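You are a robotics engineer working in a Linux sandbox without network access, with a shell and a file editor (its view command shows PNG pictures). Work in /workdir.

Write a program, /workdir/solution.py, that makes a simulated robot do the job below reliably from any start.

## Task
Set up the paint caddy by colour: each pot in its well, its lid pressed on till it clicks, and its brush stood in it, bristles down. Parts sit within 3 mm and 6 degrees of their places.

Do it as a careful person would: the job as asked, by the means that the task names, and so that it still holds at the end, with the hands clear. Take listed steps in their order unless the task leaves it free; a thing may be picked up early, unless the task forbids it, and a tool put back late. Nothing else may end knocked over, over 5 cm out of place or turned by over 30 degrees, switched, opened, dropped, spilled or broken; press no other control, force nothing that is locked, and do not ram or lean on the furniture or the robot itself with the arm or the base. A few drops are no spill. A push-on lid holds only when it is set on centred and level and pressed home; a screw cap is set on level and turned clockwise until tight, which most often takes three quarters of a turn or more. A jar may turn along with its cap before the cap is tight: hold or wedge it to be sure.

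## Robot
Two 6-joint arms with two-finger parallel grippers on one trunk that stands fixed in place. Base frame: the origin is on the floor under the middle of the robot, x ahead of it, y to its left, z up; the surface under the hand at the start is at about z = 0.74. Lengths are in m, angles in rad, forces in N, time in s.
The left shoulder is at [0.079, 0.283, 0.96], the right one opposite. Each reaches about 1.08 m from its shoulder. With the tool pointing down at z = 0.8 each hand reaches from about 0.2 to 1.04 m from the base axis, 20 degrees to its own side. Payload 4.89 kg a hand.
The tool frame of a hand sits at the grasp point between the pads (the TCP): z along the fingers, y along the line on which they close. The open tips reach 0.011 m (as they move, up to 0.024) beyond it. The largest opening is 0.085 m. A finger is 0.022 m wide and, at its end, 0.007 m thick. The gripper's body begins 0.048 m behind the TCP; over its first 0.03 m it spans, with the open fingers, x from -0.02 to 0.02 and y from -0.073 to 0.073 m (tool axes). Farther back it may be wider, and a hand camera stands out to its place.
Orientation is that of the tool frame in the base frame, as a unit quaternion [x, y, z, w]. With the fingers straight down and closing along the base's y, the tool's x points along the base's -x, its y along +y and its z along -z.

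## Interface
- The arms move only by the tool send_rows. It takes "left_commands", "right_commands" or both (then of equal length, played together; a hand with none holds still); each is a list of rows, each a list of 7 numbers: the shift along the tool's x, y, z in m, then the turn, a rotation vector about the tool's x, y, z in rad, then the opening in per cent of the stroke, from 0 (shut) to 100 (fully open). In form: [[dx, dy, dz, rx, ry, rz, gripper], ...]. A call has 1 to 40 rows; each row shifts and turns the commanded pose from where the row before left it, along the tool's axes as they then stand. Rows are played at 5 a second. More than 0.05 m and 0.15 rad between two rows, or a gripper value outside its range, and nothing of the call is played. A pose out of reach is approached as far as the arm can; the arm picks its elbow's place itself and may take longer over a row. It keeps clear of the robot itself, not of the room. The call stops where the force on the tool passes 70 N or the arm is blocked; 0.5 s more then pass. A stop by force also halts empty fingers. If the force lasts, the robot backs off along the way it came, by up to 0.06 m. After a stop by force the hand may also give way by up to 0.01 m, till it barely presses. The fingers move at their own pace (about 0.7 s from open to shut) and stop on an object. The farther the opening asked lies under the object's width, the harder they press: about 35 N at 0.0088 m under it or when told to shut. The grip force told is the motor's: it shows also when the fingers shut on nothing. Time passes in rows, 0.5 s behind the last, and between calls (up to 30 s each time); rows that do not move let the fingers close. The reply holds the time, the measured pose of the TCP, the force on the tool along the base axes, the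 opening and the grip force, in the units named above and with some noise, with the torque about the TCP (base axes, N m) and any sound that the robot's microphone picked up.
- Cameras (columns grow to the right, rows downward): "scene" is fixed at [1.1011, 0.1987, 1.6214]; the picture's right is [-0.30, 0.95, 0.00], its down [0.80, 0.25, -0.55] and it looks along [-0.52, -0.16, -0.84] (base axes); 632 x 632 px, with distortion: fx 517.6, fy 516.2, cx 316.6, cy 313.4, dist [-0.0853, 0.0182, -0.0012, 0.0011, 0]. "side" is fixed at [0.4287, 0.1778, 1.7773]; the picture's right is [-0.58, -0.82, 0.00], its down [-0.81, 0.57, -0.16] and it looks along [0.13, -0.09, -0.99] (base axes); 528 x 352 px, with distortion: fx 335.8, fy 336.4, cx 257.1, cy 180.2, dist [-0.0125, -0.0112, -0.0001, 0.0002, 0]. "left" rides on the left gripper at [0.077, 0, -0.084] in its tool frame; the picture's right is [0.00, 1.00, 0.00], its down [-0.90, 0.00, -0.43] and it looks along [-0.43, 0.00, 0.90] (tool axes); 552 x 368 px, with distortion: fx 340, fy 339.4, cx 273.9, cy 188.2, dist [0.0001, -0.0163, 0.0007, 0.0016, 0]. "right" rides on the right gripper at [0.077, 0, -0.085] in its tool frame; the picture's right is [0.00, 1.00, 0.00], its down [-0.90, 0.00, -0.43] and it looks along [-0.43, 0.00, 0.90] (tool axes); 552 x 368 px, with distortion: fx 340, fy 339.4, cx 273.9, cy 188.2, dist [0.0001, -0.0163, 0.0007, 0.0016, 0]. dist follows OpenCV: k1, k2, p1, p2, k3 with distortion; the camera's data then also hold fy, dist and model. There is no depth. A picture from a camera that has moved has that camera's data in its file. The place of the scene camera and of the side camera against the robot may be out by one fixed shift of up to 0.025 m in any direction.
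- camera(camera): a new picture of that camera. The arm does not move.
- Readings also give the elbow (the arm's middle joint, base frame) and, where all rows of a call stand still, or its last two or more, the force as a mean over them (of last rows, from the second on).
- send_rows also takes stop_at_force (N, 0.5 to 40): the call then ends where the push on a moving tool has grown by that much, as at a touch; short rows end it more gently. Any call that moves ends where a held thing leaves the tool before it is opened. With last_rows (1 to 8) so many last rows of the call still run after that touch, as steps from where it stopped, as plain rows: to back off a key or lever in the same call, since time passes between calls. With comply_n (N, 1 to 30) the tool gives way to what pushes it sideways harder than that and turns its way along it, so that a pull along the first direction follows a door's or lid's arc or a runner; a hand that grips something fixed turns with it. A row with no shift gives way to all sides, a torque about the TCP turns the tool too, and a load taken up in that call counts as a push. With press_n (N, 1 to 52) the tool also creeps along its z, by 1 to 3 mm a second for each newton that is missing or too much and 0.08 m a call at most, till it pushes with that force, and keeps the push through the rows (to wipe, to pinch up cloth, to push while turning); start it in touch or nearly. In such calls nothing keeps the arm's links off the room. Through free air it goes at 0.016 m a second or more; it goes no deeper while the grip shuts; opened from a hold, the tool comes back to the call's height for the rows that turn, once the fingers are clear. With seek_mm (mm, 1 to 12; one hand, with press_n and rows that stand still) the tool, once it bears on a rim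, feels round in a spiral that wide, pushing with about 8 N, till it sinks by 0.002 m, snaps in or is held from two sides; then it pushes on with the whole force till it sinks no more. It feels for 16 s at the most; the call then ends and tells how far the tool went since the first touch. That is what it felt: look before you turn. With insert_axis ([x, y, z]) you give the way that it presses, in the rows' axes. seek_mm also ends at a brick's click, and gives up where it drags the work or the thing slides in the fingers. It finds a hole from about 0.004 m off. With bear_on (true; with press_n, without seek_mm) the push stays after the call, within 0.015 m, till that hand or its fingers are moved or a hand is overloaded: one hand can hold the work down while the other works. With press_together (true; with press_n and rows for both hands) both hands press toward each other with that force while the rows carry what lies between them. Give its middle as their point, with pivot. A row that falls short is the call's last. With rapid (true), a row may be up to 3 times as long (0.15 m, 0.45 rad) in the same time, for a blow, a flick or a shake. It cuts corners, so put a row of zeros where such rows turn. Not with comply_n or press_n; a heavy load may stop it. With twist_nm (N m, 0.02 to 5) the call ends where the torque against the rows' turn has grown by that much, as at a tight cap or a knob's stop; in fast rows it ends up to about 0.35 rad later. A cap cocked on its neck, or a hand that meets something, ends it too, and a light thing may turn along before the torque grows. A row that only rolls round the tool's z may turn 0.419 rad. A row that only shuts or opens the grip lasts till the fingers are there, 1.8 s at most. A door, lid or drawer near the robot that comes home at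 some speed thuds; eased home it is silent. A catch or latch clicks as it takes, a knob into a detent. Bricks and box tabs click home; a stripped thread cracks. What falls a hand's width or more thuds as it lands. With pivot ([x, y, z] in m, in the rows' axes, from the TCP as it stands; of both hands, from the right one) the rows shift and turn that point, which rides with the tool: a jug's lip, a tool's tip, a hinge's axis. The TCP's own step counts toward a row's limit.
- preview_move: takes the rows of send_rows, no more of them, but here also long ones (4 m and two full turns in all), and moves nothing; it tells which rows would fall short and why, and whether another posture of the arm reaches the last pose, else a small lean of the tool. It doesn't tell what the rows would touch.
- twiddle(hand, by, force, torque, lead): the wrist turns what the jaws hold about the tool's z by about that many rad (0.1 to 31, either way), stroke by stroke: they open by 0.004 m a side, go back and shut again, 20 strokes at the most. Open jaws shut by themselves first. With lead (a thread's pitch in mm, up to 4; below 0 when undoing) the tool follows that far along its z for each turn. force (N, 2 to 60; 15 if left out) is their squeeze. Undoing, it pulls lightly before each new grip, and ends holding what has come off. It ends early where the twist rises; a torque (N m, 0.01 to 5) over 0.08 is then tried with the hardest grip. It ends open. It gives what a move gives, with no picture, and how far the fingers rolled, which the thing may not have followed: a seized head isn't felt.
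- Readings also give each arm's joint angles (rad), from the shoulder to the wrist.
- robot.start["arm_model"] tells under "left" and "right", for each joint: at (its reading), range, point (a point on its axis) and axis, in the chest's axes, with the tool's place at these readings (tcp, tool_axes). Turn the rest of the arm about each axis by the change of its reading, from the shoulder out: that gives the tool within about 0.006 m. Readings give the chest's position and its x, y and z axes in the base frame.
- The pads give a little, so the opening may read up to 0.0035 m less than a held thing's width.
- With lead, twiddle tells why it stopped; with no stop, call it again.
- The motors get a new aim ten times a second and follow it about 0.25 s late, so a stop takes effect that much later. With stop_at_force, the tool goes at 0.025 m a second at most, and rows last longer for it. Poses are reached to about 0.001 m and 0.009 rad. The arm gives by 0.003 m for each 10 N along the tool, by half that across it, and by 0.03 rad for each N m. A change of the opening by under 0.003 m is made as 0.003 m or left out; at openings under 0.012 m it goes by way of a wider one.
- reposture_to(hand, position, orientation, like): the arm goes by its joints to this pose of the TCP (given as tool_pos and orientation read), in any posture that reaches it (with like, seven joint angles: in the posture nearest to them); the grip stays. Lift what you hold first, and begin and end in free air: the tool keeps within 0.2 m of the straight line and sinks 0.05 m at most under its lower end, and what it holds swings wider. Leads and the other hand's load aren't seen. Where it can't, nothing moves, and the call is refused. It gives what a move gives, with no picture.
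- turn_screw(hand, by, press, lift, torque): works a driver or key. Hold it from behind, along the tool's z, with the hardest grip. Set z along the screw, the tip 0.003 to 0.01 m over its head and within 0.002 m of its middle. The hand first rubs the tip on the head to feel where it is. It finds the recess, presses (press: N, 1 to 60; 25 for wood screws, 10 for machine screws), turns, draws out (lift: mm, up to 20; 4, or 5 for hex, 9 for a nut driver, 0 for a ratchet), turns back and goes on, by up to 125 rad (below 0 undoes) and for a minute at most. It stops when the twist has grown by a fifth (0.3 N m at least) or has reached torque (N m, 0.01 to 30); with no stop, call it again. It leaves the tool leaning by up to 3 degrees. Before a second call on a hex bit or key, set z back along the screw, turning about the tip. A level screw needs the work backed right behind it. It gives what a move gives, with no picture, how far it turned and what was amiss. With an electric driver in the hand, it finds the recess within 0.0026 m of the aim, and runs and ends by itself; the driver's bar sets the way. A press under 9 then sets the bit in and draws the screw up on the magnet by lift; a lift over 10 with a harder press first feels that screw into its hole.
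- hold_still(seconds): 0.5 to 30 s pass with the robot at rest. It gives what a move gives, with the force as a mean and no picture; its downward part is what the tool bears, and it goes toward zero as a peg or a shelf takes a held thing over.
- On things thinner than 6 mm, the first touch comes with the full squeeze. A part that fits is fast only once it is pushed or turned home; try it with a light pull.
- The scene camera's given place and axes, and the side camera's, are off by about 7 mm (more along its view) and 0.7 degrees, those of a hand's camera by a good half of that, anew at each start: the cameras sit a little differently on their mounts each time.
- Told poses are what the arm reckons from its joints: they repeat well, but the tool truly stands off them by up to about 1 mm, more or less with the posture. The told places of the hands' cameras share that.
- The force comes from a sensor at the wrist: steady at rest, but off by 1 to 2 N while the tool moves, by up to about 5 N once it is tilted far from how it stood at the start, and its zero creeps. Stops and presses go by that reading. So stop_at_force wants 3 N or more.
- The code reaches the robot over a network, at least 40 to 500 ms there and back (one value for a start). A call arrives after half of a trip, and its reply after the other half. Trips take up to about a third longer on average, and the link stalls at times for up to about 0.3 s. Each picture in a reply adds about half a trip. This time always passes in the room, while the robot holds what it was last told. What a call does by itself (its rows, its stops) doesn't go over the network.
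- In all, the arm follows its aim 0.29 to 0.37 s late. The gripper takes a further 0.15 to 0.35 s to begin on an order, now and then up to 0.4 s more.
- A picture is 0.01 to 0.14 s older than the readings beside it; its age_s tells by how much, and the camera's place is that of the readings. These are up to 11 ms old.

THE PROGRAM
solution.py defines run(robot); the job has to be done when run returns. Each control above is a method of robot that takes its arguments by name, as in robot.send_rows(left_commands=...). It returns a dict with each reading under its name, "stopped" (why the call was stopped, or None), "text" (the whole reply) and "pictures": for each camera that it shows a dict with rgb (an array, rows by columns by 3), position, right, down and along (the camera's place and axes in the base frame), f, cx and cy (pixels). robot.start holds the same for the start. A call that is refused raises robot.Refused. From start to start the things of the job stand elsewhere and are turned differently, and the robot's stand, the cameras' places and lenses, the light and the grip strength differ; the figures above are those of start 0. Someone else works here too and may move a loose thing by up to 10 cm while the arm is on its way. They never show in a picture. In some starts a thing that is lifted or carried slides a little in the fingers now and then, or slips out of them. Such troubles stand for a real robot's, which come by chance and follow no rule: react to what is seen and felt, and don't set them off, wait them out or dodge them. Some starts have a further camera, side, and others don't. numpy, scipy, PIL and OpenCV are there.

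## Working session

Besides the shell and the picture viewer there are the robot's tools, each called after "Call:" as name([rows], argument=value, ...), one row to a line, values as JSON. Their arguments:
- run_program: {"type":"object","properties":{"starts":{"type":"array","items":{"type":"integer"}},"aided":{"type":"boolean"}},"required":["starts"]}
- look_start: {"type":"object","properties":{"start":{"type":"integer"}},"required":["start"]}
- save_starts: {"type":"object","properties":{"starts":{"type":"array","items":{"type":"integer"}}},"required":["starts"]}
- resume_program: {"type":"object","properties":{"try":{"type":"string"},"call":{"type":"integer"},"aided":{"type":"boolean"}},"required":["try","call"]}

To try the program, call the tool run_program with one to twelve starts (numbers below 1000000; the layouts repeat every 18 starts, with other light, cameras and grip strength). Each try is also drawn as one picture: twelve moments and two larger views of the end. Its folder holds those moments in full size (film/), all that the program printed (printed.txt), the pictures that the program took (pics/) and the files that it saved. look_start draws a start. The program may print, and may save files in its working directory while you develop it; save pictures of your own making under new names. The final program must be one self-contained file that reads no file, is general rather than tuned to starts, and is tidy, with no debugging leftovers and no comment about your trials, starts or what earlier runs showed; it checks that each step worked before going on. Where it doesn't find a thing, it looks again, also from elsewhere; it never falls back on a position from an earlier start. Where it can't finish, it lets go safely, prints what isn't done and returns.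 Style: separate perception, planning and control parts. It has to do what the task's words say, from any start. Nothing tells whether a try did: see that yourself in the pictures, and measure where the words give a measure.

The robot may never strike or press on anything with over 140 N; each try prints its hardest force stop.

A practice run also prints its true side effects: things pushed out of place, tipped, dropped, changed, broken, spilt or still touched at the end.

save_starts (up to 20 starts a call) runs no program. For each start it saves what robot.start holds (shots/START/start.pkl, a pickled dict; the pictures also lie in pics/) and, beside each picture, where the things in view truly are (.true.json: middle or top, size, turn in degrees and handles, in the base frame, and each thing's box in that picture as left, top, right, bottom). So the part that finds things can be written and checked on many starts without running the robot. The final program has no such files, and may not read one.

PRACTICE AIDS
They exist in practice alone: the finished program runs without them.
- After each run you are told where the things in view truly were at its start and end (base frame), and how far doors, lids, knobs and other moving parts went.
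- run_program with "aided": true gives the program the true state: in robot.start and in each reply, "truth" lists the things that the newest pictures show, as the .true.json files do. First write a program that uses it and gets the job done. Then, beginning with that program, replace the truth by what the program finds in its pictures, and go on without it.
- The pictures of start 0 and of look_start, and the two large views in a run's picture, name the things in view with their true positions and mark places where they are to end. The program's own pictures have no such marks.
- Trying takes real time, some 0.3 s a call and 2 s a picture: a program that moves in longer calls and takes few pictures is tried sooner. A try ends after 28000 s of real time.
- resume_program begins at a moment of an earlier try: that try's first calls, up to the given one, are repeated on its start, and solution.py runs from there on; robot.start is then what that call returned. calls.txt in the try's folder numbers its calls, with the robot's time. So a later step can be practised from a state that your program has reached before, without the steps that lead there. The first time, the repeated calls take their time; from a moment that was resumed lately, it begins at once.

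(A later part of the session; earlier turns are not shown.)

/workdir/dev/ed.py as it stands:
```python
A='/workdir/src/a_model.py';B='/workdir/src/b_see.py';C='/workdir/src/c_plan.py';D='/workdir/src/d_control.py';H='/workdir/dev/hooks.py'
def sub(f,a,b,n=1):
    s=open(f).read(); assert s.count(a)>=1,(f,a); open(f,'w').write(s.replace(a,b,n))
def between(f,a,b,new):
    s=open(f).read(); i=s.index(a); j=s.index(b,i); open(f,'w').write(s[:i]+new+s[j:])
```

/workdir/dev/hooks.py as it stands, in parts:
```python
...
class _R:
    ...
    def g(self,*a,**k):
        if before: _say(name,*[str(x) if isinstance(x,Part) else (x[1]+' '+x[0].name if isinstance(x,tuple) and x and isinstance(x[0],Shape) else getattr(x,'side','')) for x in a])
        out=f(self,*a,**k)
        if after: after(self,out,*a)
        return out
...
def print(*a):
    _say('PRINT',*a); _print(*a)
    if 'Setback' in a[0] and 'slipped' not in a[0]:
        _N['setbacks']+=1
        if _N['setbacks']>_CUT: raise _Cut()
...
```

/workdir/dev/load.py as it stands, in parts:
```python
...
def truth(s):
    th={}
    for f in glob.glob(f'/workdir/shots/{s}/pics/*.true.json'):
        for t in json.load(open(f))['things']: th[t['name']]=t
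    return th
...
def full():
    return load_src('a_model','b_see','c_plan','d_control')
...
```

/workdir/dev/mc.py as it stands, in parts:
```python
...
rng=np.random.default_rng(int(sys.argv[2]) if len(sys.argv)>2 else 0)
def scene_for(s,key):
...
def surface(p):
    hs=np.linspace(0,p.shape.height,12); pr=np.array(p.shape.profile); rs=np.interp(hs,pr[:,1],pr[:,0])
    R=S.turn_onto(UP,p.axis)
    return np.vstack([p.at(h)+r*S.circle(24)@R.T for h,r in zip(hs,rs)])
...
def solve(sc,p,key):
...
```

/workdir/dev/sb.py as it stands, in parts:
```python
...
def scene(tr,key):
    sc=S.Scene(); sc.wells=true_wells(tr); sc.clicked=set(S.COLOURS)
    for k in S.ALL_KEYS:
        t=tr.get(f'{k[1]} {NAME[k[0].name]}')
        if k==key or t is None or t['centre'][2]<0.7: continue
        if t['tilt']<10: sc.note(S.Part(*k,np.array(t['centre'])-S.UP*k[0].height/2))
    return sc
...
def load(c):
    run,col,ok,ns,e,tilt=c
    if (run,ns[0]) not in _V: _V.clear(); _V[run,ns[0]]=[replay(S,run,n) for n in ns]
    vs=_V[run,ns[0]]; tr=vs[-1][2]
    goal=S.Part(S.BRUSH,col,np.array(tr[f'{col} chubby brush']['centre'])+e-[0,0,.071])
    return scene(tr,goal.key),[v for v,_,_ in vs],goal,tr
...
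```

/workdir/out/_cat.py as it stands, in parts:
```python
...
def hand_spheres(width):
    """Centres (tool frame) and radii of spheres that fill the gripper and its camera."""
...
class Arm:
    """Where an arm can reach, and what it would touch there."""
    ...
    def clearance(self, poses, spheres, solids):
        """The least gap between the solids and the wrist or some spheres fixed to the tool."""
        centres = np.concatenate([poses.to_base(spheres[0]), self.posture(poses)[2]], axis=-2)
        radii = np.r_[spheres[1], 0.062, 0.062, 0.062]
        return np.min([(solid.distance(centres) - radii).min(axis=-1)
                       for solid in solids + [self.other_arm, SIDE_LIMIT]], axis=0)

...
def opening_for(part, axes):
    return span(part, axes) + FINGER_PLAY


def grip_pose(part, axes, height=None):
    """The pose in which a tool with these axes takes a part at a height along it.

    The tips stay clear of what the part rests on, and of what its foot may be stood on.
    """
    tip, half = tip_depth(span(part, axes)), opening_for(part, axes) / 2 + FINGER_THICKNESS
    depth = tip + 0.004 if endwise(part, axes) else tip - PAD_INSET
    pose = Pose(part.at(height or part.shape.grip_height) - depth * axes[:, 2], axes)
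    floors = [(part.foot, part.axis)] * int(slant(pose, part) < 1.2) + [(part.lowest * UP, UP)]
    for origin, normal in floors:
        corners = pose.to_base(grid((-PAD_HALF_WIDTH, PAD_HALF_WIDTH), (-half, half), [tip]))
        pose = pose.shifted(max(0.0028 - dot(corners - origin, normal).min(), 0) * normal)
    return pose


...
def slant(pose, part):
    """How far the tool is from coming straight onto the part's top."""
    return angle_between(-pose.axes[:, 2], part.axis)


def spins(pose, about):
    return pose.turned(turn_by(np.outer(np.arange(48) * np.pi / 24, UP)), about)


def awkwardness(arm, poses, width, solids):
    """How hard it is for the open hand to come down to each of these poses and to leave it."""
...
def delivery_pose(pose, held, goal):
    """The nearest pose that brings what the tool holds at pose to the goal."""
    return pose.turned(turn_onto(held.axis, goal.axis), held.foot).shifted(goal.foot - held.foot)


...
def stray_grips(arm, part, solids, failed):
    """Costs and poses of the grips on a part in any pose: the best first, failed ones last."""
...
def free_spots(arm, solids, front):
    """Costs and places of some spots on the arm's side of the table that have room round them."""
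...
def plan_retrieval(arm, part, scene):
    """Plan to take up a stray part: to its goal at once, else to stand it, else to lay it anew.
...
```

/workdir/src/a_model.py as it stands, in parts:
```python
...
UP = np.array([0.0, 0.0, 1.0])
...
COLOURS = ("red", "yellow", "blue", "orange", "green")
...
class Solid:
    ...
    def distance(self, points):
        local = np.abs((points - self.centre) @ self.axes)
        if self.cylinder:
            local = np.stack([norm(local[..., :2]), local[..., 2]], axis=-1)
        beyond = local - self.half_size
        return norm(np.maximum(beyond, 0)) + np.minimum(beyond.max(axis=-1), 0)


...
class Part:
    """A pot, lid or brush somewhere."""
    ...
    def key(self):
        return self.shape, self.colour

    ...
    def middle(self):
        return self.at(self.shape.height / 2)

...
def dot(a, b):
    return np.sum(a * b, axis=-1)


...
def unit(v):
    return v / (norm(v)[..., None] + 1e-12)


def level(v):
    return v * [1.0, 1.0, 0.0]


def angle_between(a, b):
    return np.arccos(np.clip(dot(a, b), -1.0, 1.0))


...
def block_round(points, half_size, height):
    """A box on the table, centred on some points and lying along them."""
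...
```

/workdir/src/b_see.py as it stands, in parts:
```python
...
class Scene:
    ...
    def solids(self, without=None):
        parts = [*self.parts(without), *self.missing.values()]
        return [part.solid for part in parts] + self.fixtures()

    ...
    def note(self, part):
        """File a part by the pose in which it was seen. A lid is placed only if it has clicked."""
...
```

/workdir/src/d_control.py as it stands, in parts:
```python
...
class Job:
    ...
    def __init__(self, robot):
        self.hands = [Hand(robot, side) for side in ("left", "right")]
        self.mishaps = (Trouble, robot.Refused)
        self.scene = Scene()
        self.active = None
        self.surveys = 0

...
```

```bash
cd /workdir/dev; cat mc.py sb.py; cat load.py | head -70; ls ../runs/024_start83 ../runs/024_start83/film
```

```text
# Monte Carlo: can a rolled part be retrieved?
from load import *
import sys
S=full(); UP=S.UP
rng=np.random.default_rng(int(sys.argv[2]) if len(sys.argv)>2 else 0)
def scene_for(s,key):
    th=truth(s); sc=S.Scene(); sc.wells=true_wells(th)
    for sh,c in S.ALL_KEYS:
        t=th[f'{c} {NAME[sh.name]}']; sc.loose[sh,c]=S.Part(sh,c,np.array(t['centre'])-[0,0,sh.height/2])
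    sc.front=min(p.foot[0] for p in sc.loose.values())
    sc.rack=S.block_round(np.array([sc.loose[S.BRUSH,c].foot for c in S.COLOURS]),S.RACK_HALF_SIZE,S.RACK_HEIGHT)
    for sh,cols in S.STEPS:
        for c in sorted(cols,key=lambda c:-sc.wells[c][0]):
            if (sh,c)==key:
                p=sc.loose.pop(key); return sc,p
            del sc.loose[sh,c]; sc.placed.add((sh,c))
def surface(p):
    hs=np.linspace(0,p.shape.height,12); pr=np.array(p.shape.profile); rs=np.interp(hs,pr[:,1],pr[:,0])
    R=S.turn_onto(UP,p.axis)
    return np.vstack([p.at(h)+r*S.circle(24)@R.T for h,r in zip(hs,rs)])
def rolled(sc,p0,key):
    sh=key[0]; g=sc.goal(*key)
    for _ in range(200):
        at=p0.foot+rng.random()*(g.foot-p0.foot)+rng.normal(0,.04,3); a=rng.uniform(0,6.3); ax=np.array([np.cos(a),np.sin(a),0]); d=np.cross(UP,ax)
        mk=lambda c:S.Part(*key,S.level(c)+(.74+sh.radius)*UP-sh.height/2*ax,ax)
        gap=lambda c:min(so.distance(surface(mk(c))).min() for so in sc.solids())
        if gap(at)<0: continue
        for t in np.arange(0,rng.exponential(.15),.001):
            if gap(at+.001*d)<0: break
            at=at+.001*d
        if .42<at[0]<1.0 and abs(at[1])<.65: return mk(at),gap(at)
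def solve(sc,p,key):
    steps=[]
    for _ in range(4):
        o=[(S.plan_retrieval(S.Arm(s),p,sc),s) for s in ('left','right')]
        (c,g,put,rest),side=min(o,key=lambda o:o[0][0])
        if np.isinf(c): return steps+['FAIL']
        steps.append(f"{side[0]}{'E' if S.endwise(p,g.axes) else ''} c{c:.0f} lean{np.degrees(S.angle_between(g.axes[:,2],-UP)):.0f} bank{np.degrees(np.arcsin(abs(g.axes[2,1]))):.0f} sl{np.degrees(S.slant(g,p)):.0f}")
        if rest is None or rest.tilt<.1: return steps
        p=rest
    return steps+['LOOP']
if __name__=='__main__':
    sh={s.name:s for s in S.STACK}[sys.argv[1]]
    for i in range(int(sys.argv[3]) if len(sys.argv)>3 else 24):
        s=i%18; key=sh,S.COLOURS[rng.integers(5)]
        sc,p0=scene_for(s,key); p,gap=rolled(sc,p0,key); t=time.time()
        print(s,key[1].ljust(6),p.middle[:2].round(2),p.axis[:2].round(1),'gap %3.0f'%(gap*1e3),' | '.join(solve(sc,p,key)),'%.0fs'%(time.time()-t),flush=True)
"""standing-brush test set"""
from load import *; from draw import *
import re, ast, os
S=full()
def cases(run):
    cams=[]; out=[]
    for l in open(f'/workdir/runs/{run}/trace.txt'):
        m=re.match(r'  #(\d+) cam',l)
        if m: cams.append(int(m[1]))
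        m=re.match(r'   placed\? (\w+) brush (\w+) (\d+) err (\[.*\]) true_tilt (\d+)',l)
        if m:
            e=np.array(ast.literal_eval(m[4]))/1e3
            if S.norm(e)<.008: out.append((run,m[1],m[2]=='True',cams[-int(m[3]):],e,int(m[5])))
    return out
def scene(tr,key):
    sc=S.Scene(); sc.wells=true_wells(tr); sc.clicked=set(S.COLOURS)
    for k in S.ALL_KEYS:
        t=tr.get(f'{k[1]} {NAME[k[0].name]}')
        if k==key or t is None or t['centre'][2]<0.7: continue
        if t['tilt']<10: sc.note(S.Part(*k,np.array(t['centre'])-S.UP*k[0].height/2))
    return sc
_V={}
def load(c):
    run,col,ok,ns,e,tilt=c
    if (run,ns[0]) not in _V: _V.clear(); _V[run,ns[0]]=[replay(S,run,n) for n in ns]
    vs=_V[run,ns[0]]; tr=vs[-1][2]
    goal=S.Part(S.BRUSH,col,np.array(tr[f'{col} chubby brush']['centre'])+e-[0,0,.071])
    return scene(tr,goal.key),[v for v,_,_ in vs],goal,tr
def allcases(prefs=('018','019','020')):
    return [c for r in sorted(os.listdir('/workdir/runs')) if r.startswith(prefs) for c in cases(r)]
def measure(views,goal,spread):
    hole=goal.at(.057); lean=np.arange(-.2,.201,.0125)
    axes=S.unit(S.grid(lean,lean,[1])); feet=hole-.057*axes
    score=sum(S.likeness(v,S.BRUSH,goal.colour,feet,axes,.001) for v in views)/len(views)
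    b=np.argmax(score-.3*S.norm(S.level(axes)))
    p=S.replace(goal,foot=feet[b],axis=axes[b])
    s=S.fit_part(views,p,spread,reaches=(4,2.5,2.5))
    return p,score[b],s
if __name__=='__main__':
    R=[]
    for c in allcases(tuple(sys.argv[1:])):
        sc,views,goal,tr=load(c); iso=sc.isolate(views,goal.key)
        p,score,s=measure(iso,goal,S.RACKED)
        top=(s.part.at(.135)-goal.at(.135))*1e3
        R.append((len(views),c[5],np.degrees(p.tilt),np.degrees(s.part.tilt),S.norm(top[:2]),score,s.outline))
        if c[5]>1 or R[-1][2]>2.6 or R[-1][4]>4: print(c[:4],'true',c[5],'grid %.1f fit %.1f top %.1f score %.2f o %.2f'%R[-1][2:],top.round(1))
    R=np.array(R)
    for sel in (R[:,0]==1,R[:,0]>1):
        r=R[sel&(R[:,1]<=1)]; print(len(r)); print(np.percentile(r[:,2:],(0,10,50,90,97,100),axis=0).round(2))
import pickle, glob, json, sys, time
import numpy as np
def load_src(*names):
    g={}
    src=''.join(open(f'/workdir/src/{n}.py').read() for n in names)
    open('/workdir/out/_cat.py','w').write(src)
    sys.path.insert(0,'/workdir/out')
    import importlib, _cat
    return _cat
def truth(s):
    th={}
    for f in glob.glob(f'/workdir/shots/{s}/pics/*.true.json'):
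        for t in json.load(open(f))['things']: th[t['name']]=t
    return th
NAME={'pot':'paint pot','lid':'funnel lid','brush':'chubby brush'}
W={'red':(-.088,.0372),'yellow':(0,.0372),'blue':(.088,.0372),'orange':(-.044,-.0378),'green':(.044,-.0378)}
def true_wells(th):
    c=th['paint caddy']; a=np.radians(c['yaw']); R=np.array([[np.cos(a),-np.sin(a)],[np.sin(a),np.cos(a)]])
    return {k:np.r_[np.array(c['centre'][:2])+R@v,0.766] for k,v in W.items()}
_C={}
def replay(S,run,n):
    import cv2
    if run not in _C: _C[run]=pickle.load(open(f'/workdir/runs/{run}/views.pkl','rb'))
    e=[e for e in _C[run] if e['n']==n][0]
    fs=sorted(glob.glob(f'/workdir/runs/{run}/pics/*_{e["side"]}.png'),key=lambda f:int(f.split('/')[-1].split('_')[0]))
    k=[x['n'] for x in _C[run] if x['side']==e['side']]
    f=fs[len(fs)-len(k)+k.index(n)]
    pic=json.load(open(f[:-4]+'.json')); pic['rgb']=cv2.imread(f)[...,::-1]
    v=S.View(pic,S.Pose(*e['pose']),e['width'],e['mount'],e['white']); v.file=f
    held=e['held'] and S.Part({s.name:s for s in S.STACK}[e['held'][0]],*e['held'][1:])
    return v,held,e['truth']
def true_part(S,truth,shape,c):
    t=truth[f'{c} {NAME[shape.name]}']; return S.Part(shape,c,np.array(t['centre'])-[0,0,shape.height/2])
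def full():
    return load_src('a_model','b_see','c_plan','d_control')
PAL=np.array([[255,0,0],[255,255,0],[0,0,255],[255,140,0],[0,200,0],[150,110,70],[200,200,200],[40,40,40]],np.uint8)
def show(S,v,parts=(),labels=True):
    import cv2
    im=np.ascontiguousarray((np.sqrt((v.rgb/1.5).clip(0,1))*255).astype(np.uint8)[...,::-1])
    for p in parts:
        for fn in [S.outline_edges]+[S.mouth_edges]*bool(p.shape.mouths):
            e=fn(p.shape,p.foot[None],p.axis[None],v.eye,48)
            for q in v.project(e.points[e.valid]): cv2.circle(im,tuple(np.rint(q*8).astype(int)),7,(255,0,255),-1,cv2.LINE_AA,3)
    return np.hstack([im,PAL[v.labels][...,::-1]]) if labels else im
../runs/024_start83:
calls.txt
film
film.png
pics
printed.txt
solution.py
trace.txt
views.pkl

../runs/024_start83/film:
00_0s.png
01_62s.png
02_115s.png
03_182s.png
04_282s.png
05_445s.png
06_616s.png
07_803s.png
08_995s.png
09_1224s.png
10_1508s.png
11_1832s.png
```

View /workdir/runs/024_start83/film/11_1832s.png

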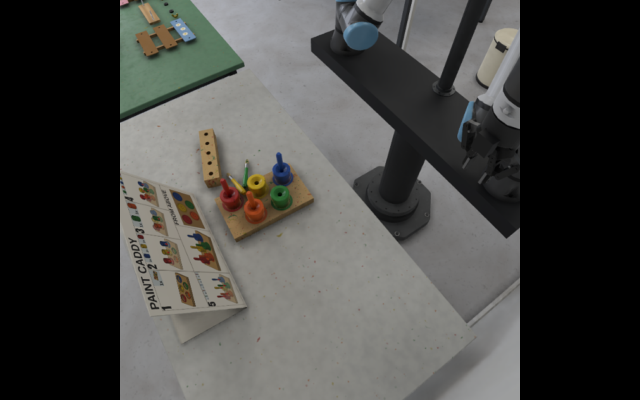

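```bash
cd /workdir/dev; cat > t83.py <<'E'
from load import *; from draw import *
import re
S=full(); UP=S.UP
import sb, mc
run='024_start83'
V=pickle.load(open(f'/workdir/runs/{run}/views.pkl','rb'))
tr={}
for e in V: tr.update(e['truth'])
for k,t in tr.items():
    if 'brush' in k or 'rack' in k or 'caddy' in k or 'stand' in k: print(k,t['centre'],t.get('yaw'),t.get('tilt'))
P={'yellow':S.Part(S.BRUSH,'yellow',np.array([.764,-.07,.769])-.071*S.unit(np.array([-.05,.93,.36])),S.unit(np.array([-.05,.93,.36]))),
'green':S.Part(S.BRUSH,'green',np.array([.718,-.09,.764])-.071*S.unit(np.array([.44,.86,.25])),S.unit(np.array([.44,.86,.25])))}
for c,p in P.items():
    sc=sb.scene(tr,p.key)
    th=truth(83%18)
    sc.rack=S.block_round(np.array([np.array(th[f'{k} chubby brush']['centre']) for k in S.COLOURS]),S.RACK_HALF_SIZE,S.RACK_HEIGHT)
    sc.front=.5
    print('rack',sc.rack)
    for o in P.values():
        if o is not p: sc.note(o)
    for side in ('left','right'):
        arm=S.Arm(side); g=S.stray_grips(arm,p,sc.solids(p.key),[])
        print(c,side,len(g),[(round(t,1),round(float(S.dot(q.position-p.foot,p.axis)),3),round(np.degrees(S.slant(q,p))),round(np.degrees(S.angle_between(q.axes[:,2],-UP)))) for t,q in g[:14]])
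        print(S.plan_retrieval(arm,p,sc)[0])
E
python t83.py
```

```text
paint caddy [0.715, 0.031, 0.753] 178.0 0
red chubby brush [0.803, -0.011, 0.821] -161.0 0
yellow chubby brush [0.763, -0.07, 0.767] -50.0 71
blue chubby brush [0.626, -0.003, 0.821] -87.0 0
orange chubby brush [0.76, 0.068, 0.821] -170.0 1
green chubby brush [0.716, -0.09, 0.762] 120.0 75
rack Solid(centre=array([ 0.78836452, -0.21795581,  0.763     ]), axes=array([[ 0.31011386, -0.95069942,  0.        ],
       [ 0.95069942,  0.31011386,  0.        ],
       [ 0.        ,  0.        ,  1.        ]]), half_size=(0.112, 0.021, 0.023), cylinder=False)
yellow left 55 [(np.float64(7.4), 0.052, 62, 6), (np.float64(7.7), 0.053, 56, 13), (np.float64(8.4), 0.055, 50, 19), (np.float64(9.1), 0.05, 69, 0), (np.float64(9.1), 0.047, 82, 17), (np.float64(9.1), 0.049, 75, 12), (np.float64(9.2), 0.055, 50, 19), (np.float64(9.3), 0.049, 75, 12), (np.float64(9.3), 0.047, 82, 17), (np.float64(9.8), 0.05, 69, 10), (np.float64(9.9), 0.05, 69, 10), (np.float64(10.6), 0.052, 62, 12), (np.float64(10.6), 0.053, 56, 13), (np.float64(10.7), 0.052, 62, 12)]
inf
yellow right 69 [(np.float64(7.3), 0.052, 62, 6), (np.float64(7.6), 0.053, 56, 13), (np.float64(8.3), 0.055, 50, 19), (np.float64(8.7), 0.05, 69, 0), (np.float64(9.0), 0.047, 82, 17), (np.float64(9.1), 0.047, 82, 17), (np.float64(9.2), 0.049, 75, 12), (np.float64(9.2), 0.049, 75, 12), (np.float64(9.3), 0.055, 50, 19), (np.float64(9.8), 0.05, 69, 10), (np.float64(9.8), 0.046, 88, 22), (np.float64(9.9), 0.046, 88, 22), (np.float64(9.9), 0.05, 69, 10), (np.float64(9.9), 0.052, 62, 12)]
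inf
rack Solid(centre=array([ 0.78836452, -0.21795581,  0.763     ]), axes=array([[ 0.31011386, -0.95069942,  0.        ],
       [ 0.95069942,  0.31011386,  0.        ],
       [ 0.        ,  0.        ,  1.        ]]), half_size=(0.112, 0.021, 0.023), cylinder=False)
green left 298 [(np.float64(4.4), 0.049, 75, 0), (np.float64(4.5), 0.049, 75, 0), (np.float64(4.5), 0.047, 82, 6), (np.float64(4.6), 0.05, 69, 6), (np.float64(4.6), 0.047, 82, 6), (np.float64(4.7), 0.052, 63, 13), (np.float64(4.7), 0.045, 88, 13), (np.float64(4.7), 0.045, 88, 13), (np.float64(4.8), 0.044, 95, 19), (np.float64(4.8), 0.074, 75, 0), (np.float64(4.8), 0.044, 95, 19), (np.float64(4.9), 0.075, 69, 6), (np.float64(4.9), 0.05, 69, 6), (np.float64(4.9), 0.053, 56, 19)]
inf
green right 427 [(np.float64(4.3), 0.049, 75, 0), (np.float64(4.4), 0.05, 69, 6), (np.float64(4.5), 0.047, 82, 6), (np.float64(4.5), 0.052, 63, 13), (np.float64(4.6), 0.049, 75, 0), (np.float64(4.6), 0.045, 88, 13), (np.float64(4.7), 0.047, 82, 6), (np.float64(4.7), 0.044, 95, 19), (np.float64(4.7), 0.074, 75, 0), (np.float64(4.8), 0.075, 69, 6), (np.float64(4.8), 0.045, 88, 13), (np.float64(4.8), 0.053, 56, 19), (np.float64(4.8), 0.077, 63, 13), (np.float64(4.8), 0.042, 101, 26)]
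inf
```

```bash
cd /workdir/dev; cat >> t83.py <<'E'
print('-----')
p=P['green']; sc=sb.scene(tr,p.key); sc.rack=S.block_round(np.array([np.array(th[f'{k} chubby brush']['centre']) for k in S.COLOURS]),S.RACK_HALF_SIZE,S.RACK_HEIGHT); sc.front=.5
arm=S.Arm('right'); solids=sc.solids(p.key)
g=S.stray_grips(arm,p,solids,[]); spots=S.free_spots(arm,solids,sc.front); print(spots)
for take,grip in g[:14]:
    spot=spots[0][1]; part=p; shape=S.BRUSH
    closing=S.unit(S.level(grip.axes[:,1]))
    for axis in np.outer((1,-1),np.cross(closing,UP)):
        lying=S.replace(part,foot=spot+shape.radius*UP-shape.height/2*axis,axis=axis)
        put=S.delivery_pose(grip,part,lying)
        if S.dot(axis,part.axis)<-.5: continue
        w=S.opening_for(lying,put.axes)
        print(round(take,1),np.degrees(S.angle_between(put.axes[:,2],-UP)).round(),S.awkwardness(arm,S.spins(put,spot),w,solids).min(),'table gap',arm.clearance(put,S.hand_spheres(w),[S.TABLE]).round(4))
E
python t83.py | sed -n '/-----/,$p'
```

```text
-----
[(np.float64(0.1448697250164031), array([ 0.6 , -0.28,  0.74])), (np.float64(0.3577708763999651), array([ 0.58, -0.38,  0.74])), (np.float64(0.5824087911424402), array([ 0.66, -0.44,  0.74]))]
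3.4 15.0 inf table gap -0.0025
3.5 21.0 inf table gap -0.0029
3.5 8.0 inf table gap -0.002
3.6 2.0 inf table gap -0.0015
3.8 27.0 inf table gap -0.0032
3.8 5.0 inf table gap -0.0018
3.9 2.0 inf table gap -0.0015
3.9 11.0 inf table gap -0.0023
3.9 8.0 inf table gap -0.002
4.0 5.0 inf table gap -0.0018
4.0 18.0 inf table gap -0.0027
4.1 11.0 inf table gap -0.0023
4.1 24.0 inf table gap -0.0031
4.1 15.0 inf table gap -0.0025
```

```bash
cd /workdir/dev; python - <<'E'
from ed import *
sub(C,'''    The tips stay clear of what the part rests on, and of what its foot may be stood on.
''','''    The tips stay clear of what the part rests on, and of what it may be stood or laid on.
''')
sub(C,'''    for origin, normal in floors:
        corners''','''    if abs(part.axis[2]) < 0.7:
        upper_side = unit(UP - part.axis[2] * part.axis)
        floors.append((part.middle - part.shape.radius * upper_side, upper_side))
    for origin, normal in floors:
        corners''')
E
python t83.py | sed -n '/^rack/,/-----/p' | cut -c1-200
cat > mcp.py <<'E'
# Monte Carlo: brushes propped on the caddy's edge
from mc import *
def propped(sc,key):
    cad=sc.caddy; sh=key[0]
    for _ in range(2000):
        k=int(rng.random()<.63); s=rng.choice([-1,1])
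        n=cad.axes[:,k]*s; t=cad.axes[:,1-k]
        e=S.level(cad.centre)+n*cad.half_size[k]+t*rng.uniform(-1,1)*cad.half_size[1-k]+.766*UP
        a=rng.uniform(-1.1,1.1); out=np.cos(a)*n+np.sin(a)*t
        L=rng.uniform(.085,.135); sl=np.arcsin(.027/L)
        ax=-out*np.cos(sl)+UP*np.sin(sl); low=e+UP*.009-L*ax
        p=S.Part(*key,low,ax) if rng.random()<.7 else S.Part(*key,low+.142*ax,-ax)
        gap=min(so.distance(surface(p)).min() for so in sc.solids() if so.half_size[0]<.13 or so.half_size[0]>.14)
        if gap>0: return p,gap
for i in range(int(sys.argv[3])):
    s=i%18; key=S.BRUSH,S.COLOURS[rng.integers(5)]
    sc,p0=scene_for(s,key); p,gap=propped(sc,key); t=time.time()
    print(s,key[1].ljust(6),p.middle[:2].round(2),p.axis.round(1),'gap %3.0f'%(gap*1e3),' | '.join(solve(sc,p,key)),'%.0fs'%(time.time()-t),flush=True)
E
timeout 560 python mcp.py brush 1 30
```

```text
rack Solid(centre=array([ 0.78836452, -0.21795581,  0.763     ]), axes=array([[ 0.31011386, -0.95069942,  0.        ],
       [ 0.95069942,  0.31011386,  0.        ],
       [ 0.        ,  0.        ,  1.        ]]), half_size=(0.112, 0.021, 0.023), cylinder=False)
yellow left 11 [(np.float64(6.6), 0.052, 62, 6), (np.float64(6.7), 0.053, 56, 13), (np.float64(6.8), 0.05, 69, 0), (np.float64(6.9), 0.055, 50, 19), (np.float64(7.6), 0.055, 50, 19), (np.float64(9.3),
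26.56972771398052
yellow right 21 [(np.float64(6.4), 0.05, 69, 0), (np.float64(6.4), 0.052, 62, 6), (np.float64(6.6), 0.053, 56, 13), (np.float64(6.8), 0.055, 50, 19), (np.float64(7.5), 0.049, 75, 6), (np.float64(7.7),
26.69445332323382
rack Solid(centre=array([ 0.78836452, -0.21795581,  0.763     ]), axes=array([[ 0.31011386, -0.95069942,  0.        ],
       [ 0.95069942,  0.31011386,  0.        ],
       [ 0.        ,  0.        ,  1.        ]]), half_size=(0.112, 0.021, 0.023), cylinder=False)
green left 134 [(np.float64(4.4), 0.049, 75, 0), (np.float64(4.4), 0.049, 75, 0), (np.float64(4.4), 0.074, 75, 0), (np.float64(4.4), 0.075, 69, 6), (np.float64(4.5), 0.077, 63, 13), (np.float64(4.5), 
24.403069139018886
green right 155 [(np.float64(4.3), 0.049, 75, 0), (np.float64(4.3), 0.074, 75, 0), (np.float64(4.3), 0.075, 69, 6), (np.float64(4.4), 0.077, 63, 13), (np.float64(4.4), 0.05, 69, 6), (np.float64(4.4), 
24.60583861803084
-----
0 blue   [0.64 0.15] [ 0.8 -0.5  0.3] gap  17 l c26 lean0 bank0 sl74 | l c3 lean52 bank0 sl38 5s
1 yellow [ 0.55 -0.  ] [0.3 0.9 0.2] gap   8 l c25 lean13 bank11 sl84 | l c3 lean52 bank0 sl38 5s
2 green  [0.6 0. ] [ 1.  -0.   0.3] gap  15 l c17 lean26 bank0 sl47 1s
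3 green  [0.6  0.04] [ 0.3  0.9 -0.2] gap  10 r c20 lean0 bank0 sl104 | r c3 lean52 bank0 sl38 5s
4 orange [0.55 0.28] [ 0.3  0.9 -0.3] gap  21 l c21 lean13 bank0 sl94 | l c3 lean52 bank0 sl38 5s
5 blue   [ 0.76 -0.11] [ 0.7 -0.6 -0.2] gap   2 r c21 lean13 bank0 sl91 | r c3 lean52 bank0 sl38 5s
6 blue   [0.61 0.13] [-1.   0.1 -0.2] gap  17 r c4 lean52 bank0 sl53 2s
7 yellow [0.56 0.17] [ 0.8  0.6 -0.2] gap  17 l c4 lean52 bank0 sl51 2s
8 yellow [0.8  0.27] [-0.3  0.9 -0.2] gap  65 l c4 lean52 bank0 sl51 1s
9 green  [ 0.74 -0.13] [-0.4  0.9  0.2] gap   9 r c24 lean0 bank0 sl78 | r c3 lean52 bank0 sl38 5s
10 red    [0.7 0.2] [-0.3  0.9 -0.3] gap  23 l c21 lean0 bank0 sl106 | l c3 lean45 bank0 sl45 5s
11 green  [ 0.82 -0.07] [0.7 0.7 0.3] gap  11 r c28 lean17 bank11 sl86 | r c3 lean52 bank0 sl38 3s
12 green  [0.54 0.09] [ 1.  -0.2  0.2] gap   9 l c8 lean26 bank0 sl52 1s
13 blue   [0.6  0.04] [0.8 0.5 0.3] gap  65 l c4 lean52 bank0 sl22 1s
14 red    [1.03 0.04] [ 1.  -0.1 -0.2] gap  27 FAIL 1s
15 blue   [ 0.8  -0.03] [-0.9 -0.3  0.3] gap   4 l c26 lean6 bank0 sl67 | l c3 lean52 bank0 sl38 4s
16 red    [0.73 0.19] [ 0.5  0.9 -0.2] gap   5 l c4 lean52 bank0 sl51 2s
17 orange [0.58 0.06] [-0.1 -1.   0.2] gap   1 l c23 lean0 bank0 sl77 | l c3 lean45 bank0 sl45 5s
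0 yellow [0.64 0.15] [ 0.8 -0.5  0.3] gap  17 l c26 lean0 bank0 sl75 | l c3 lean52 bank0 sl38 5s
1 blue   [0.61 0.2 ] [-0.5 -0.8  0.3] gap  35 l c8 lean26 bank0 sl49 1s
2 red    [0.95 0.09] [-1.  -0.2  0.2] gap  14 l c27 lean26 bank0 sl51 | l c3 lean45 bank0 sl45 3s
3 yellow [0.56 0.05] [ 0.5  0.9 -0.2] gap  54 l c4 lean52 bank0 sl50 2s
4 yellow [0.44 0.21] [0.8 0.6 0.2] gap  59 l c7 lean45 bank0 sl32 2s
5 orange [0.58 0.16] [ 0.3 -0.9  0.2] gap  28 l c4 lean26 bank0 sl53 1s
6 yellow [ 0.82 -0.01] [-1.   0.1  0.3] gap   0 r c25 lean6 bank0 sl66 | r c3 lean52 bank0 sl38 5s
7 blue   [ 0.69 -0.1 ] [ 0.1 -1.  -0.2] gap  15 r c4 lean52 bank0 sl51 2s
8 yellow [0.61 0.24] [ 0.5  0.8 -0.3] gap  18 l c21 lean0 bank0 sl108 | l c3 lean52 bank0 sl38 6s
9 yellow [ 0.86 -0.06] [-0.5  0.8  0.2] gap  18 r c24 lean6 bank0 sl72 | r c3 lean52 bank0 sl38 6s
10 orange [0.67 0.09] [0.9 0.4 0.3] gap   0 r c25 lean0 bank0 sl73 | r c3 lean45 bank0 sl45 5s
11 blue   [0.72 0.17] [ 0.1  1.  -0.2] gap  19 l c4 lean52 bank0 sl50 2s
```

```bash
cd /workdir; grep -n "^_CUT" runs/024_start83/solution.py; cat dev/hooks.py; cat runs/024_start82/printed.txt; grep -n -B12 -A6 "cocked" runs/024_start82/trace.txt | cut -c1-200
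```

```text
2145:_CUT=16; _SEED=5; _DROP=dict(pot=.12,lid=.12,brush=.35,upto=.7)


# ---------------- DEV HOOKS ----------------
import pickle as _pk, traceback as _tb, time as _tm
_CUT=10; _SEED=1; _DROP={}
_LOG=[]; _TXT=[]; _TRUTH={}
def _say(*a): _TXT.append(' '.join(str(x) for x in a))
def _mm(v): return np.round(np.asarray(v)*1e3,1).tolist()
_NAME={'pot':'paint pot','lid':'funnel lid','brush':'chubby brush'}
def _err(p):
    t=_TRUTH.get(f'{p.colour} {_NAME[p.shape.name]}')
    return '' if t is None else f"err {_mm(p.middle-t['centre'])} true_tilt {t['tilt']}"
class _R:
    def __init__(s,r): s.r=r; s.start=r.start; s.Refused=r.Refused; s.n=0; s.t=0
    def send_rows(s,**k):
        r=s.r.send_rows(**k); s.n+=1; s.t=r['time']
        h='left' if 'left_commands' in k else 'right'; rows=np.array(k[h+'_commands'])
        heard=[l for l in r['text'].splitlines() if l.startswith('heard')]
        _say(f"  #{s.n} t{r['time']:.0f} {h[0]} n{len(rows)} d{_mm(np.linalg.norm(rows[:,:3].sum(0)))} g{rows[-1,6]:.0f}",{a:b for a,b in k.items() if 'commands' not in a} or '', 'pos',r[h+'_tool_pos'],'F',r[h+'_ft_force'],'w',r[h+'_width'],r[h+'_grasp_force'],*heard,(r['stopped'] or '').replace('the force on the tool changed by as much as was asked','FORCE').split(';')[0])
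        for t in r.get('truth') or []: _TRUTH[t['name']]=t
        return r
    def camera(s,**k):
        r=s.r.camera(**k); s.n+=1; _say(f"  #{s.n} cam",k['camera'],*[l for l in r['text'].splitlines() if l.startswith('heard')])
        for t in r.get('truth') or []: _TRUTH[t['name']]=t
        return r
    def __getattr__(s,n): return getattr(s.r,n)
def _wrap(cls,name,after=None,before=True):
    f=getattr(cls,name)
    def g(self,*a,**k):
        if before: _say(name,*[str(x) if isinstance(x,Part) else (x[1]+' '+x[0].name if isinstance(x,tuple) and x and isinstance(x[0],Shape) else getattr(x,'side','')) for x in a])
        out=f(self,*a,**k)
        if after: after(self,out,*a)
        return out
    setattr(cls,name,g)
def _looked(h,v): _LOG.append(dict(n=h.robot.n,side=h.side,pose=(h.pose.position,np.array(h.pose.axes)),width=h.width,mount=h.mount,white=v.white,truth=dict(_TRUTH),held=h.held and (h.held.shape.name,h.held.colour,h.held.foot,h.held.axis)))
_wrap(Hand,'look',_looked,False)
_wrap(Hand,'look_at_held',lambda h,v:_say('   held in tool',_mm(h.pose.to_tool(h.held.at(h.held.shape.grip_height)[None])[0]),'tilt',round(float(np.degrees(h.held.tilt)),1),_err(h.held)),False)
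def _surveyed(j,out,*a):
    c=j.scene.card; _say('   loose',len(j.scene.loose),'wells',len(j.scene.wells),'card',c and (c.centre.round(3).tolist(),c.axes[:,2].round(2).tolist(),np.round(c.half_size,3).tolist()))
_wrap(Job,'survey',lambda j,o:_say('   endsurvey'))
_wrap(Job,'begin',_surveyed)
_wrap(Job,'calibrate',lambda j,o,h:_say('   mount',_mm(h.mount),'ring z',round(j.scene.wells['red'][2],4)))
def _hovered(j,o,key):
    h,g=o; _say('   grip',h.side,'lean',round(float(np.degrees(np.arccos(min(1,-g.axes[2,2]))))),'roll',round(float(h.arm.posture(g)[1]),2),'gap',_mm(h.arm.clearance(g,hand_spheres(h.width),j.scene.solids(key))),_err(j.scene.loose[key]))
_wrap(Job,'hover',_hovered)
def _aimed(j,g,h):
    s=j.scene.top_shape(g.colour); _say('   goal',g.foot.round(4).tolist(),_err(Part(s,g.colour,level(g.foot)+(TABLE_Z+s.seat)*UP)) if s else '')
_wrap(Job,'aim',_aimed)
_wrap(Job,'line_up',lambda j,o,h,g:_say('   lined up: foot-goal',_mm(h.held.foot-g.foot),'tilt',round(float(np.degrees(h.held.tilt)),1)),False)
def _tr(k):
    t=_TRUTH.get(f'{k[1]} {_NAME[k[0].name]}'); return t and (t['centre'],'tilt',t['tilt'],'yaw',t.get('yaw'))
_wrap(Job,'look_round',lambda j,o,*a:_say('   looked',a[0].round(3).tolist(),len(o)),False)
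def _plan(j,o,part,plan):
    if plan is plan_retrieval:
        h,g,put,rest=o; _say('   retrieval',h.side,'lean',round(float(np.degrees(angle_between(g.axes[:,2],-UP)))),'slant',round(float(np.degrees(slant(g,part)))),'then',rest and (rest.middle.round(3).tolist(),round(float(np.degrees(rest.tilt)))))
_wrap(Job,'choose_hand',_plan,False)
for _n in ('install','insert','click_on','confirm','find_caddy','search','search_at','retrieve','set_down','put_back','inspect'): _wrap(Job,_n)
_wrap(Scene,'note',lambda s,o,p:_say('   noted',p,p.middle.round(3),p.axis.round(2),'astray' if p.key in s.astray else 'loose' if p.key in s.loose else 'placed',_err(p)),False)
_wrap(Scene,'find_roughly',lambda s,o,v,k:_say('   rough',[q.round(3).tolist() for q in o],'truth',_tr(k)),False)
_fp=fit_part; _LAST=[]
def fit_part(*a,**k):
    s=_fp(*a,**k); _LAST[:]=[s]+_LAST[:3]; return s
def _sg(s): return f'o{s.outline:.2f} m{s.mouth:.2f} x{s.mouth_missing:.2f} tilt {np.degrees(s.part.tilt):.1f} {_err(s.part)}'
_wrap(Scene,'find_in_place',lambda s,o,v,g:_say('   placed?',g,bool(o),len(v),*([_err(g),'top',o and _mm(o.at(.142)-g.at(.142))] if g.shape is BRUSH else [_sg(_LAST[0]),'off',_mm(_LAST[0].part.middle-g.middle)])),False)
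_wrap(Scene,'find_exactly',lambda s,o,*a:_say('   exactly',o,'truth',_tr(a[1])),False)
_wrap(Job,'grasp',lambda j,o,h,p,g:_say('   grasped',_sg(_LAST[0])[:26],'slant',round(float(np.degrees(slant(g,p))))),False)
_print=print
_N={'setbacks':0}
class _Cut(BaseException): pass
def print(*a):
    _say('PRINT',*a); _print(*a)
    if 'Setback' in a[0] and 'slipped' not in a[0]:
        _N['setbacks']+=1
        if _N['setbacks']>_CUT: raise _Cut()
_rng=np.random.default_rng(_SEED); _DROPPED=set()
_aim=Job.aim
def _aim_drop(j,h):
    key=h.held.key
    if key not in _DROPPED and _rng.random()<_DROP.get(key[0].name,0):
        _DROPPED.add(key); tr=h.travel
        def travel(goal,solids):
            del h.travel
            cs=[h.pose]+plan_route(h.arm,h.pose,goal,h.width,h.held,solids)
            ls=np.cumsum([0]+[norm(a.position-b.position) for a,b in zip(cs,cs[1:])]); at=_rng.uniform(0.05,_DROP.get('upto',1))*ls[-1]
            for i in range(1,len(cs)):
                if ls[i]<at:
                    if not h.is_at(cs[i],.002,.015): h.move(cs[i])
                    continue
                p=h.arm.sweep(h.pose,cs[i],0.03); n=len(p.position)-1
                k=int((at-ls[i-1])/(ls[i]-ls[i-1])*n)
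                inv=np.swapaxes(p.axes[:-1],1,2); st=np.c_[(inv@np.diff(p.position,axis=0)[...,None])[...,0],vector_of(inv@p.axes[1:])][:min(k+4,40)]
                op=opening_for(h.held,h.pose.axes)
                rows=[[*map(float,s),0 if m<k else 100*op/FULL_OPENING] for m,s in enumerate(st)]
                h._read(h.robot.send_rows(**{h.side+'_commands':rows})); part,h.held=h.held,None; h.opening=op
                _say('   DROPPED',part,'near',part.foot.round(3))
                raise Lost(part,'has slipped (practice drop)')
        h.travel=travel
    _DROPPED.add(key)
    return _aim(j,h)
Job.aim=_aim_drop
_release=Hand.release; _TILTED=set()
def _release_tilt(h):
    p=h.held
    if p.shape is BRUSH and p.tilt<.2 and p.key not in _TILTED and _rng.random()<_DROP.get('tilt',0):
        a=_rng.uniform(0,6.3); th=_rng.uniform(.06,.14)
        h.move(h.pose.shifted(.004*UP)); h.move(h.pose.turned(turn_by(th*np.array([np.cos(a),np.sin(a),0])),h.held.at(.053)))
        h.advance(h.pose.shifted(-.006*UP),.0012,stop_at_force=4)
        _say('   TILTED',p,round(np.degrees(th),1))
    if p.shape is BRUSH and p.tilt<.2: _TILTED.add(p.key)
    _release(h)
Hand.release=_release_tilt
_run=run
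def run(robot):
    global _rng
    _rng=np.random.default_rng([_SEED,int(1e4*abs(robot.start['left_tool_pos'][0]))])
    r=_R(robot); t0=_tm.process_time()
    try: _run(r)
    except _Cut: _print('cut off')
    except BaseException:
        _say(_tb.format_exc()); _print(_tb.format_exc()[-600:])
    _print('calls',r.n,'robot time',r.t,'cpu',round(_tm.process_time()-t0))
    open('trace.txt','w').write('\n'.join(_TXT)+'\n'); _pk.dump(_LOG,open('views.pkl','wb'))
Setback: the blue pot or something else is in the fingers' way.
Setback: the green pot has slipped out of the fingers.
Setback: the yellow lid has slipped (practice drop).
Setback: the orange lid sits cocked on its pot.
Setback: the red brush has slipped (practice drop).
Setback: the orange brush has slipped (practice drop).
The caddy is set up.
calls 682 robot time 1079.7 cpu 62
538-   held in tool [0.5, -0.7, 13.9] tilt 0.3 err [-1.7, -0.4, 1.5] true_tilt 2
539-   goal [0.7289, 0.0798, 0.793] err [-2.1, 0.8, 0.5] true_tilt 0
540-  #404 t633 r n1 d15.4 g0  pos [0.7334, 0.0201, 0.8748] F [-0.5, 0.2, 0.8] w 0.0564 42.5 
541-  #405 t634 r n2 d59.0 g0  pos [0.731, 0.0786, 0.8738] F [-0.7, 0.0, 0.7] w 0.0564 41.0 
542-  #406 t635 r n1 d14.7 g0  pos [0.7315, 0.0794, 0.8587] F [-0.8, 0.2, 0.7] w 0.0564 42.3 
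543-  #407 t637 r n1 d15.5 g0 {'stop_at_force': 5} pos [0.7322, 0.0789, 0.8444] F [-0.4, 0.3, 0.6] w 0.0564 42.5 
544-  #408 t638 r n1 d6.3 g0 {'stop_at_force': 5} pos [0.7313, 0.0788, 0.8373] F [-0.7, 0.4, 0.7] w 0.0564 42.7 
545-  #409 t639 r n1 d4.2 g0 {'stop_at_force': 5} pos [0.7311, 0.0792, 0.8336] F [-0.4, 0.0, 0.9] w 0.0564 42.4 
546-   lined up: foot-goal [-0.3, 0.1, 12.4] tilt 0.4
547-  #410 t642 r n18 d17.4 g0 {'stop_at_force': 10} pos [0.7325, 0.0784, 0.8237] F [-0.8, 0.4, 3.6] w 0.0564 42.0 stopped in row 17 (right hand): FORCE
548-  #411 cam right
549-   held in tool [2.3, -0.6, 12.5] tilt 0.3 err [-2.6, 1.1, 2.2] true_tilt 1
550:PRINT Setback: the orange lid sits cocked on its pot.
551-  #412 t644 r n2 d50.0 g0  pos [0.7324, 0.0792, 0.8733] F [-0.7, -0.1, -0.3] w 0.0564 42.2 
552-click_on right
553-aim right
554-  #413 t646 r n7 d46.8 g0  pos [0.7364, 0.0306, 0.872] F [-0.4, 0.4, 0.5] w 0.0564 41.8 
555-  #414 cam right
556-   held in tool [-0.3, -1.1, 14.2] tilt 0.1 err [-1.9, -0.6, 0.5] true_tilt 1
```

```bash
cd /workdir/dev; python - <<'E'
from ed import *
sub(D,"self.mishaps = (Trouble, robot.Refused)","self.mishaps = (Trouble, robot.Refused, np.linalg.LinAlgError)")
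E
cd ..; grep -n "linalg" src/b_see.py src/c_plan.py; ./build.sh dev 16 5 "pot=.12,lid=.12,brush=.35,upto=.7"
```

```text
src/b_see.py:48:        u, _, vt = np.linalg.svd(np.array([picture[k] for k in ("right", "down", "along")]).T)
src/b_see.py:328:        step = np.linalg.solve(weighted @ jacobian + np.diag(prior),
src/b_see.py:611:        along = np.linalg.svd(cloud - cloud.mean(axis=0), full_matrices=False)[2][0]
src/b_see.py:788:    normal = np.linalg.svd(face - face.mean(axis=0), full_matrices=False)[2][2]
2265 solution.py
```

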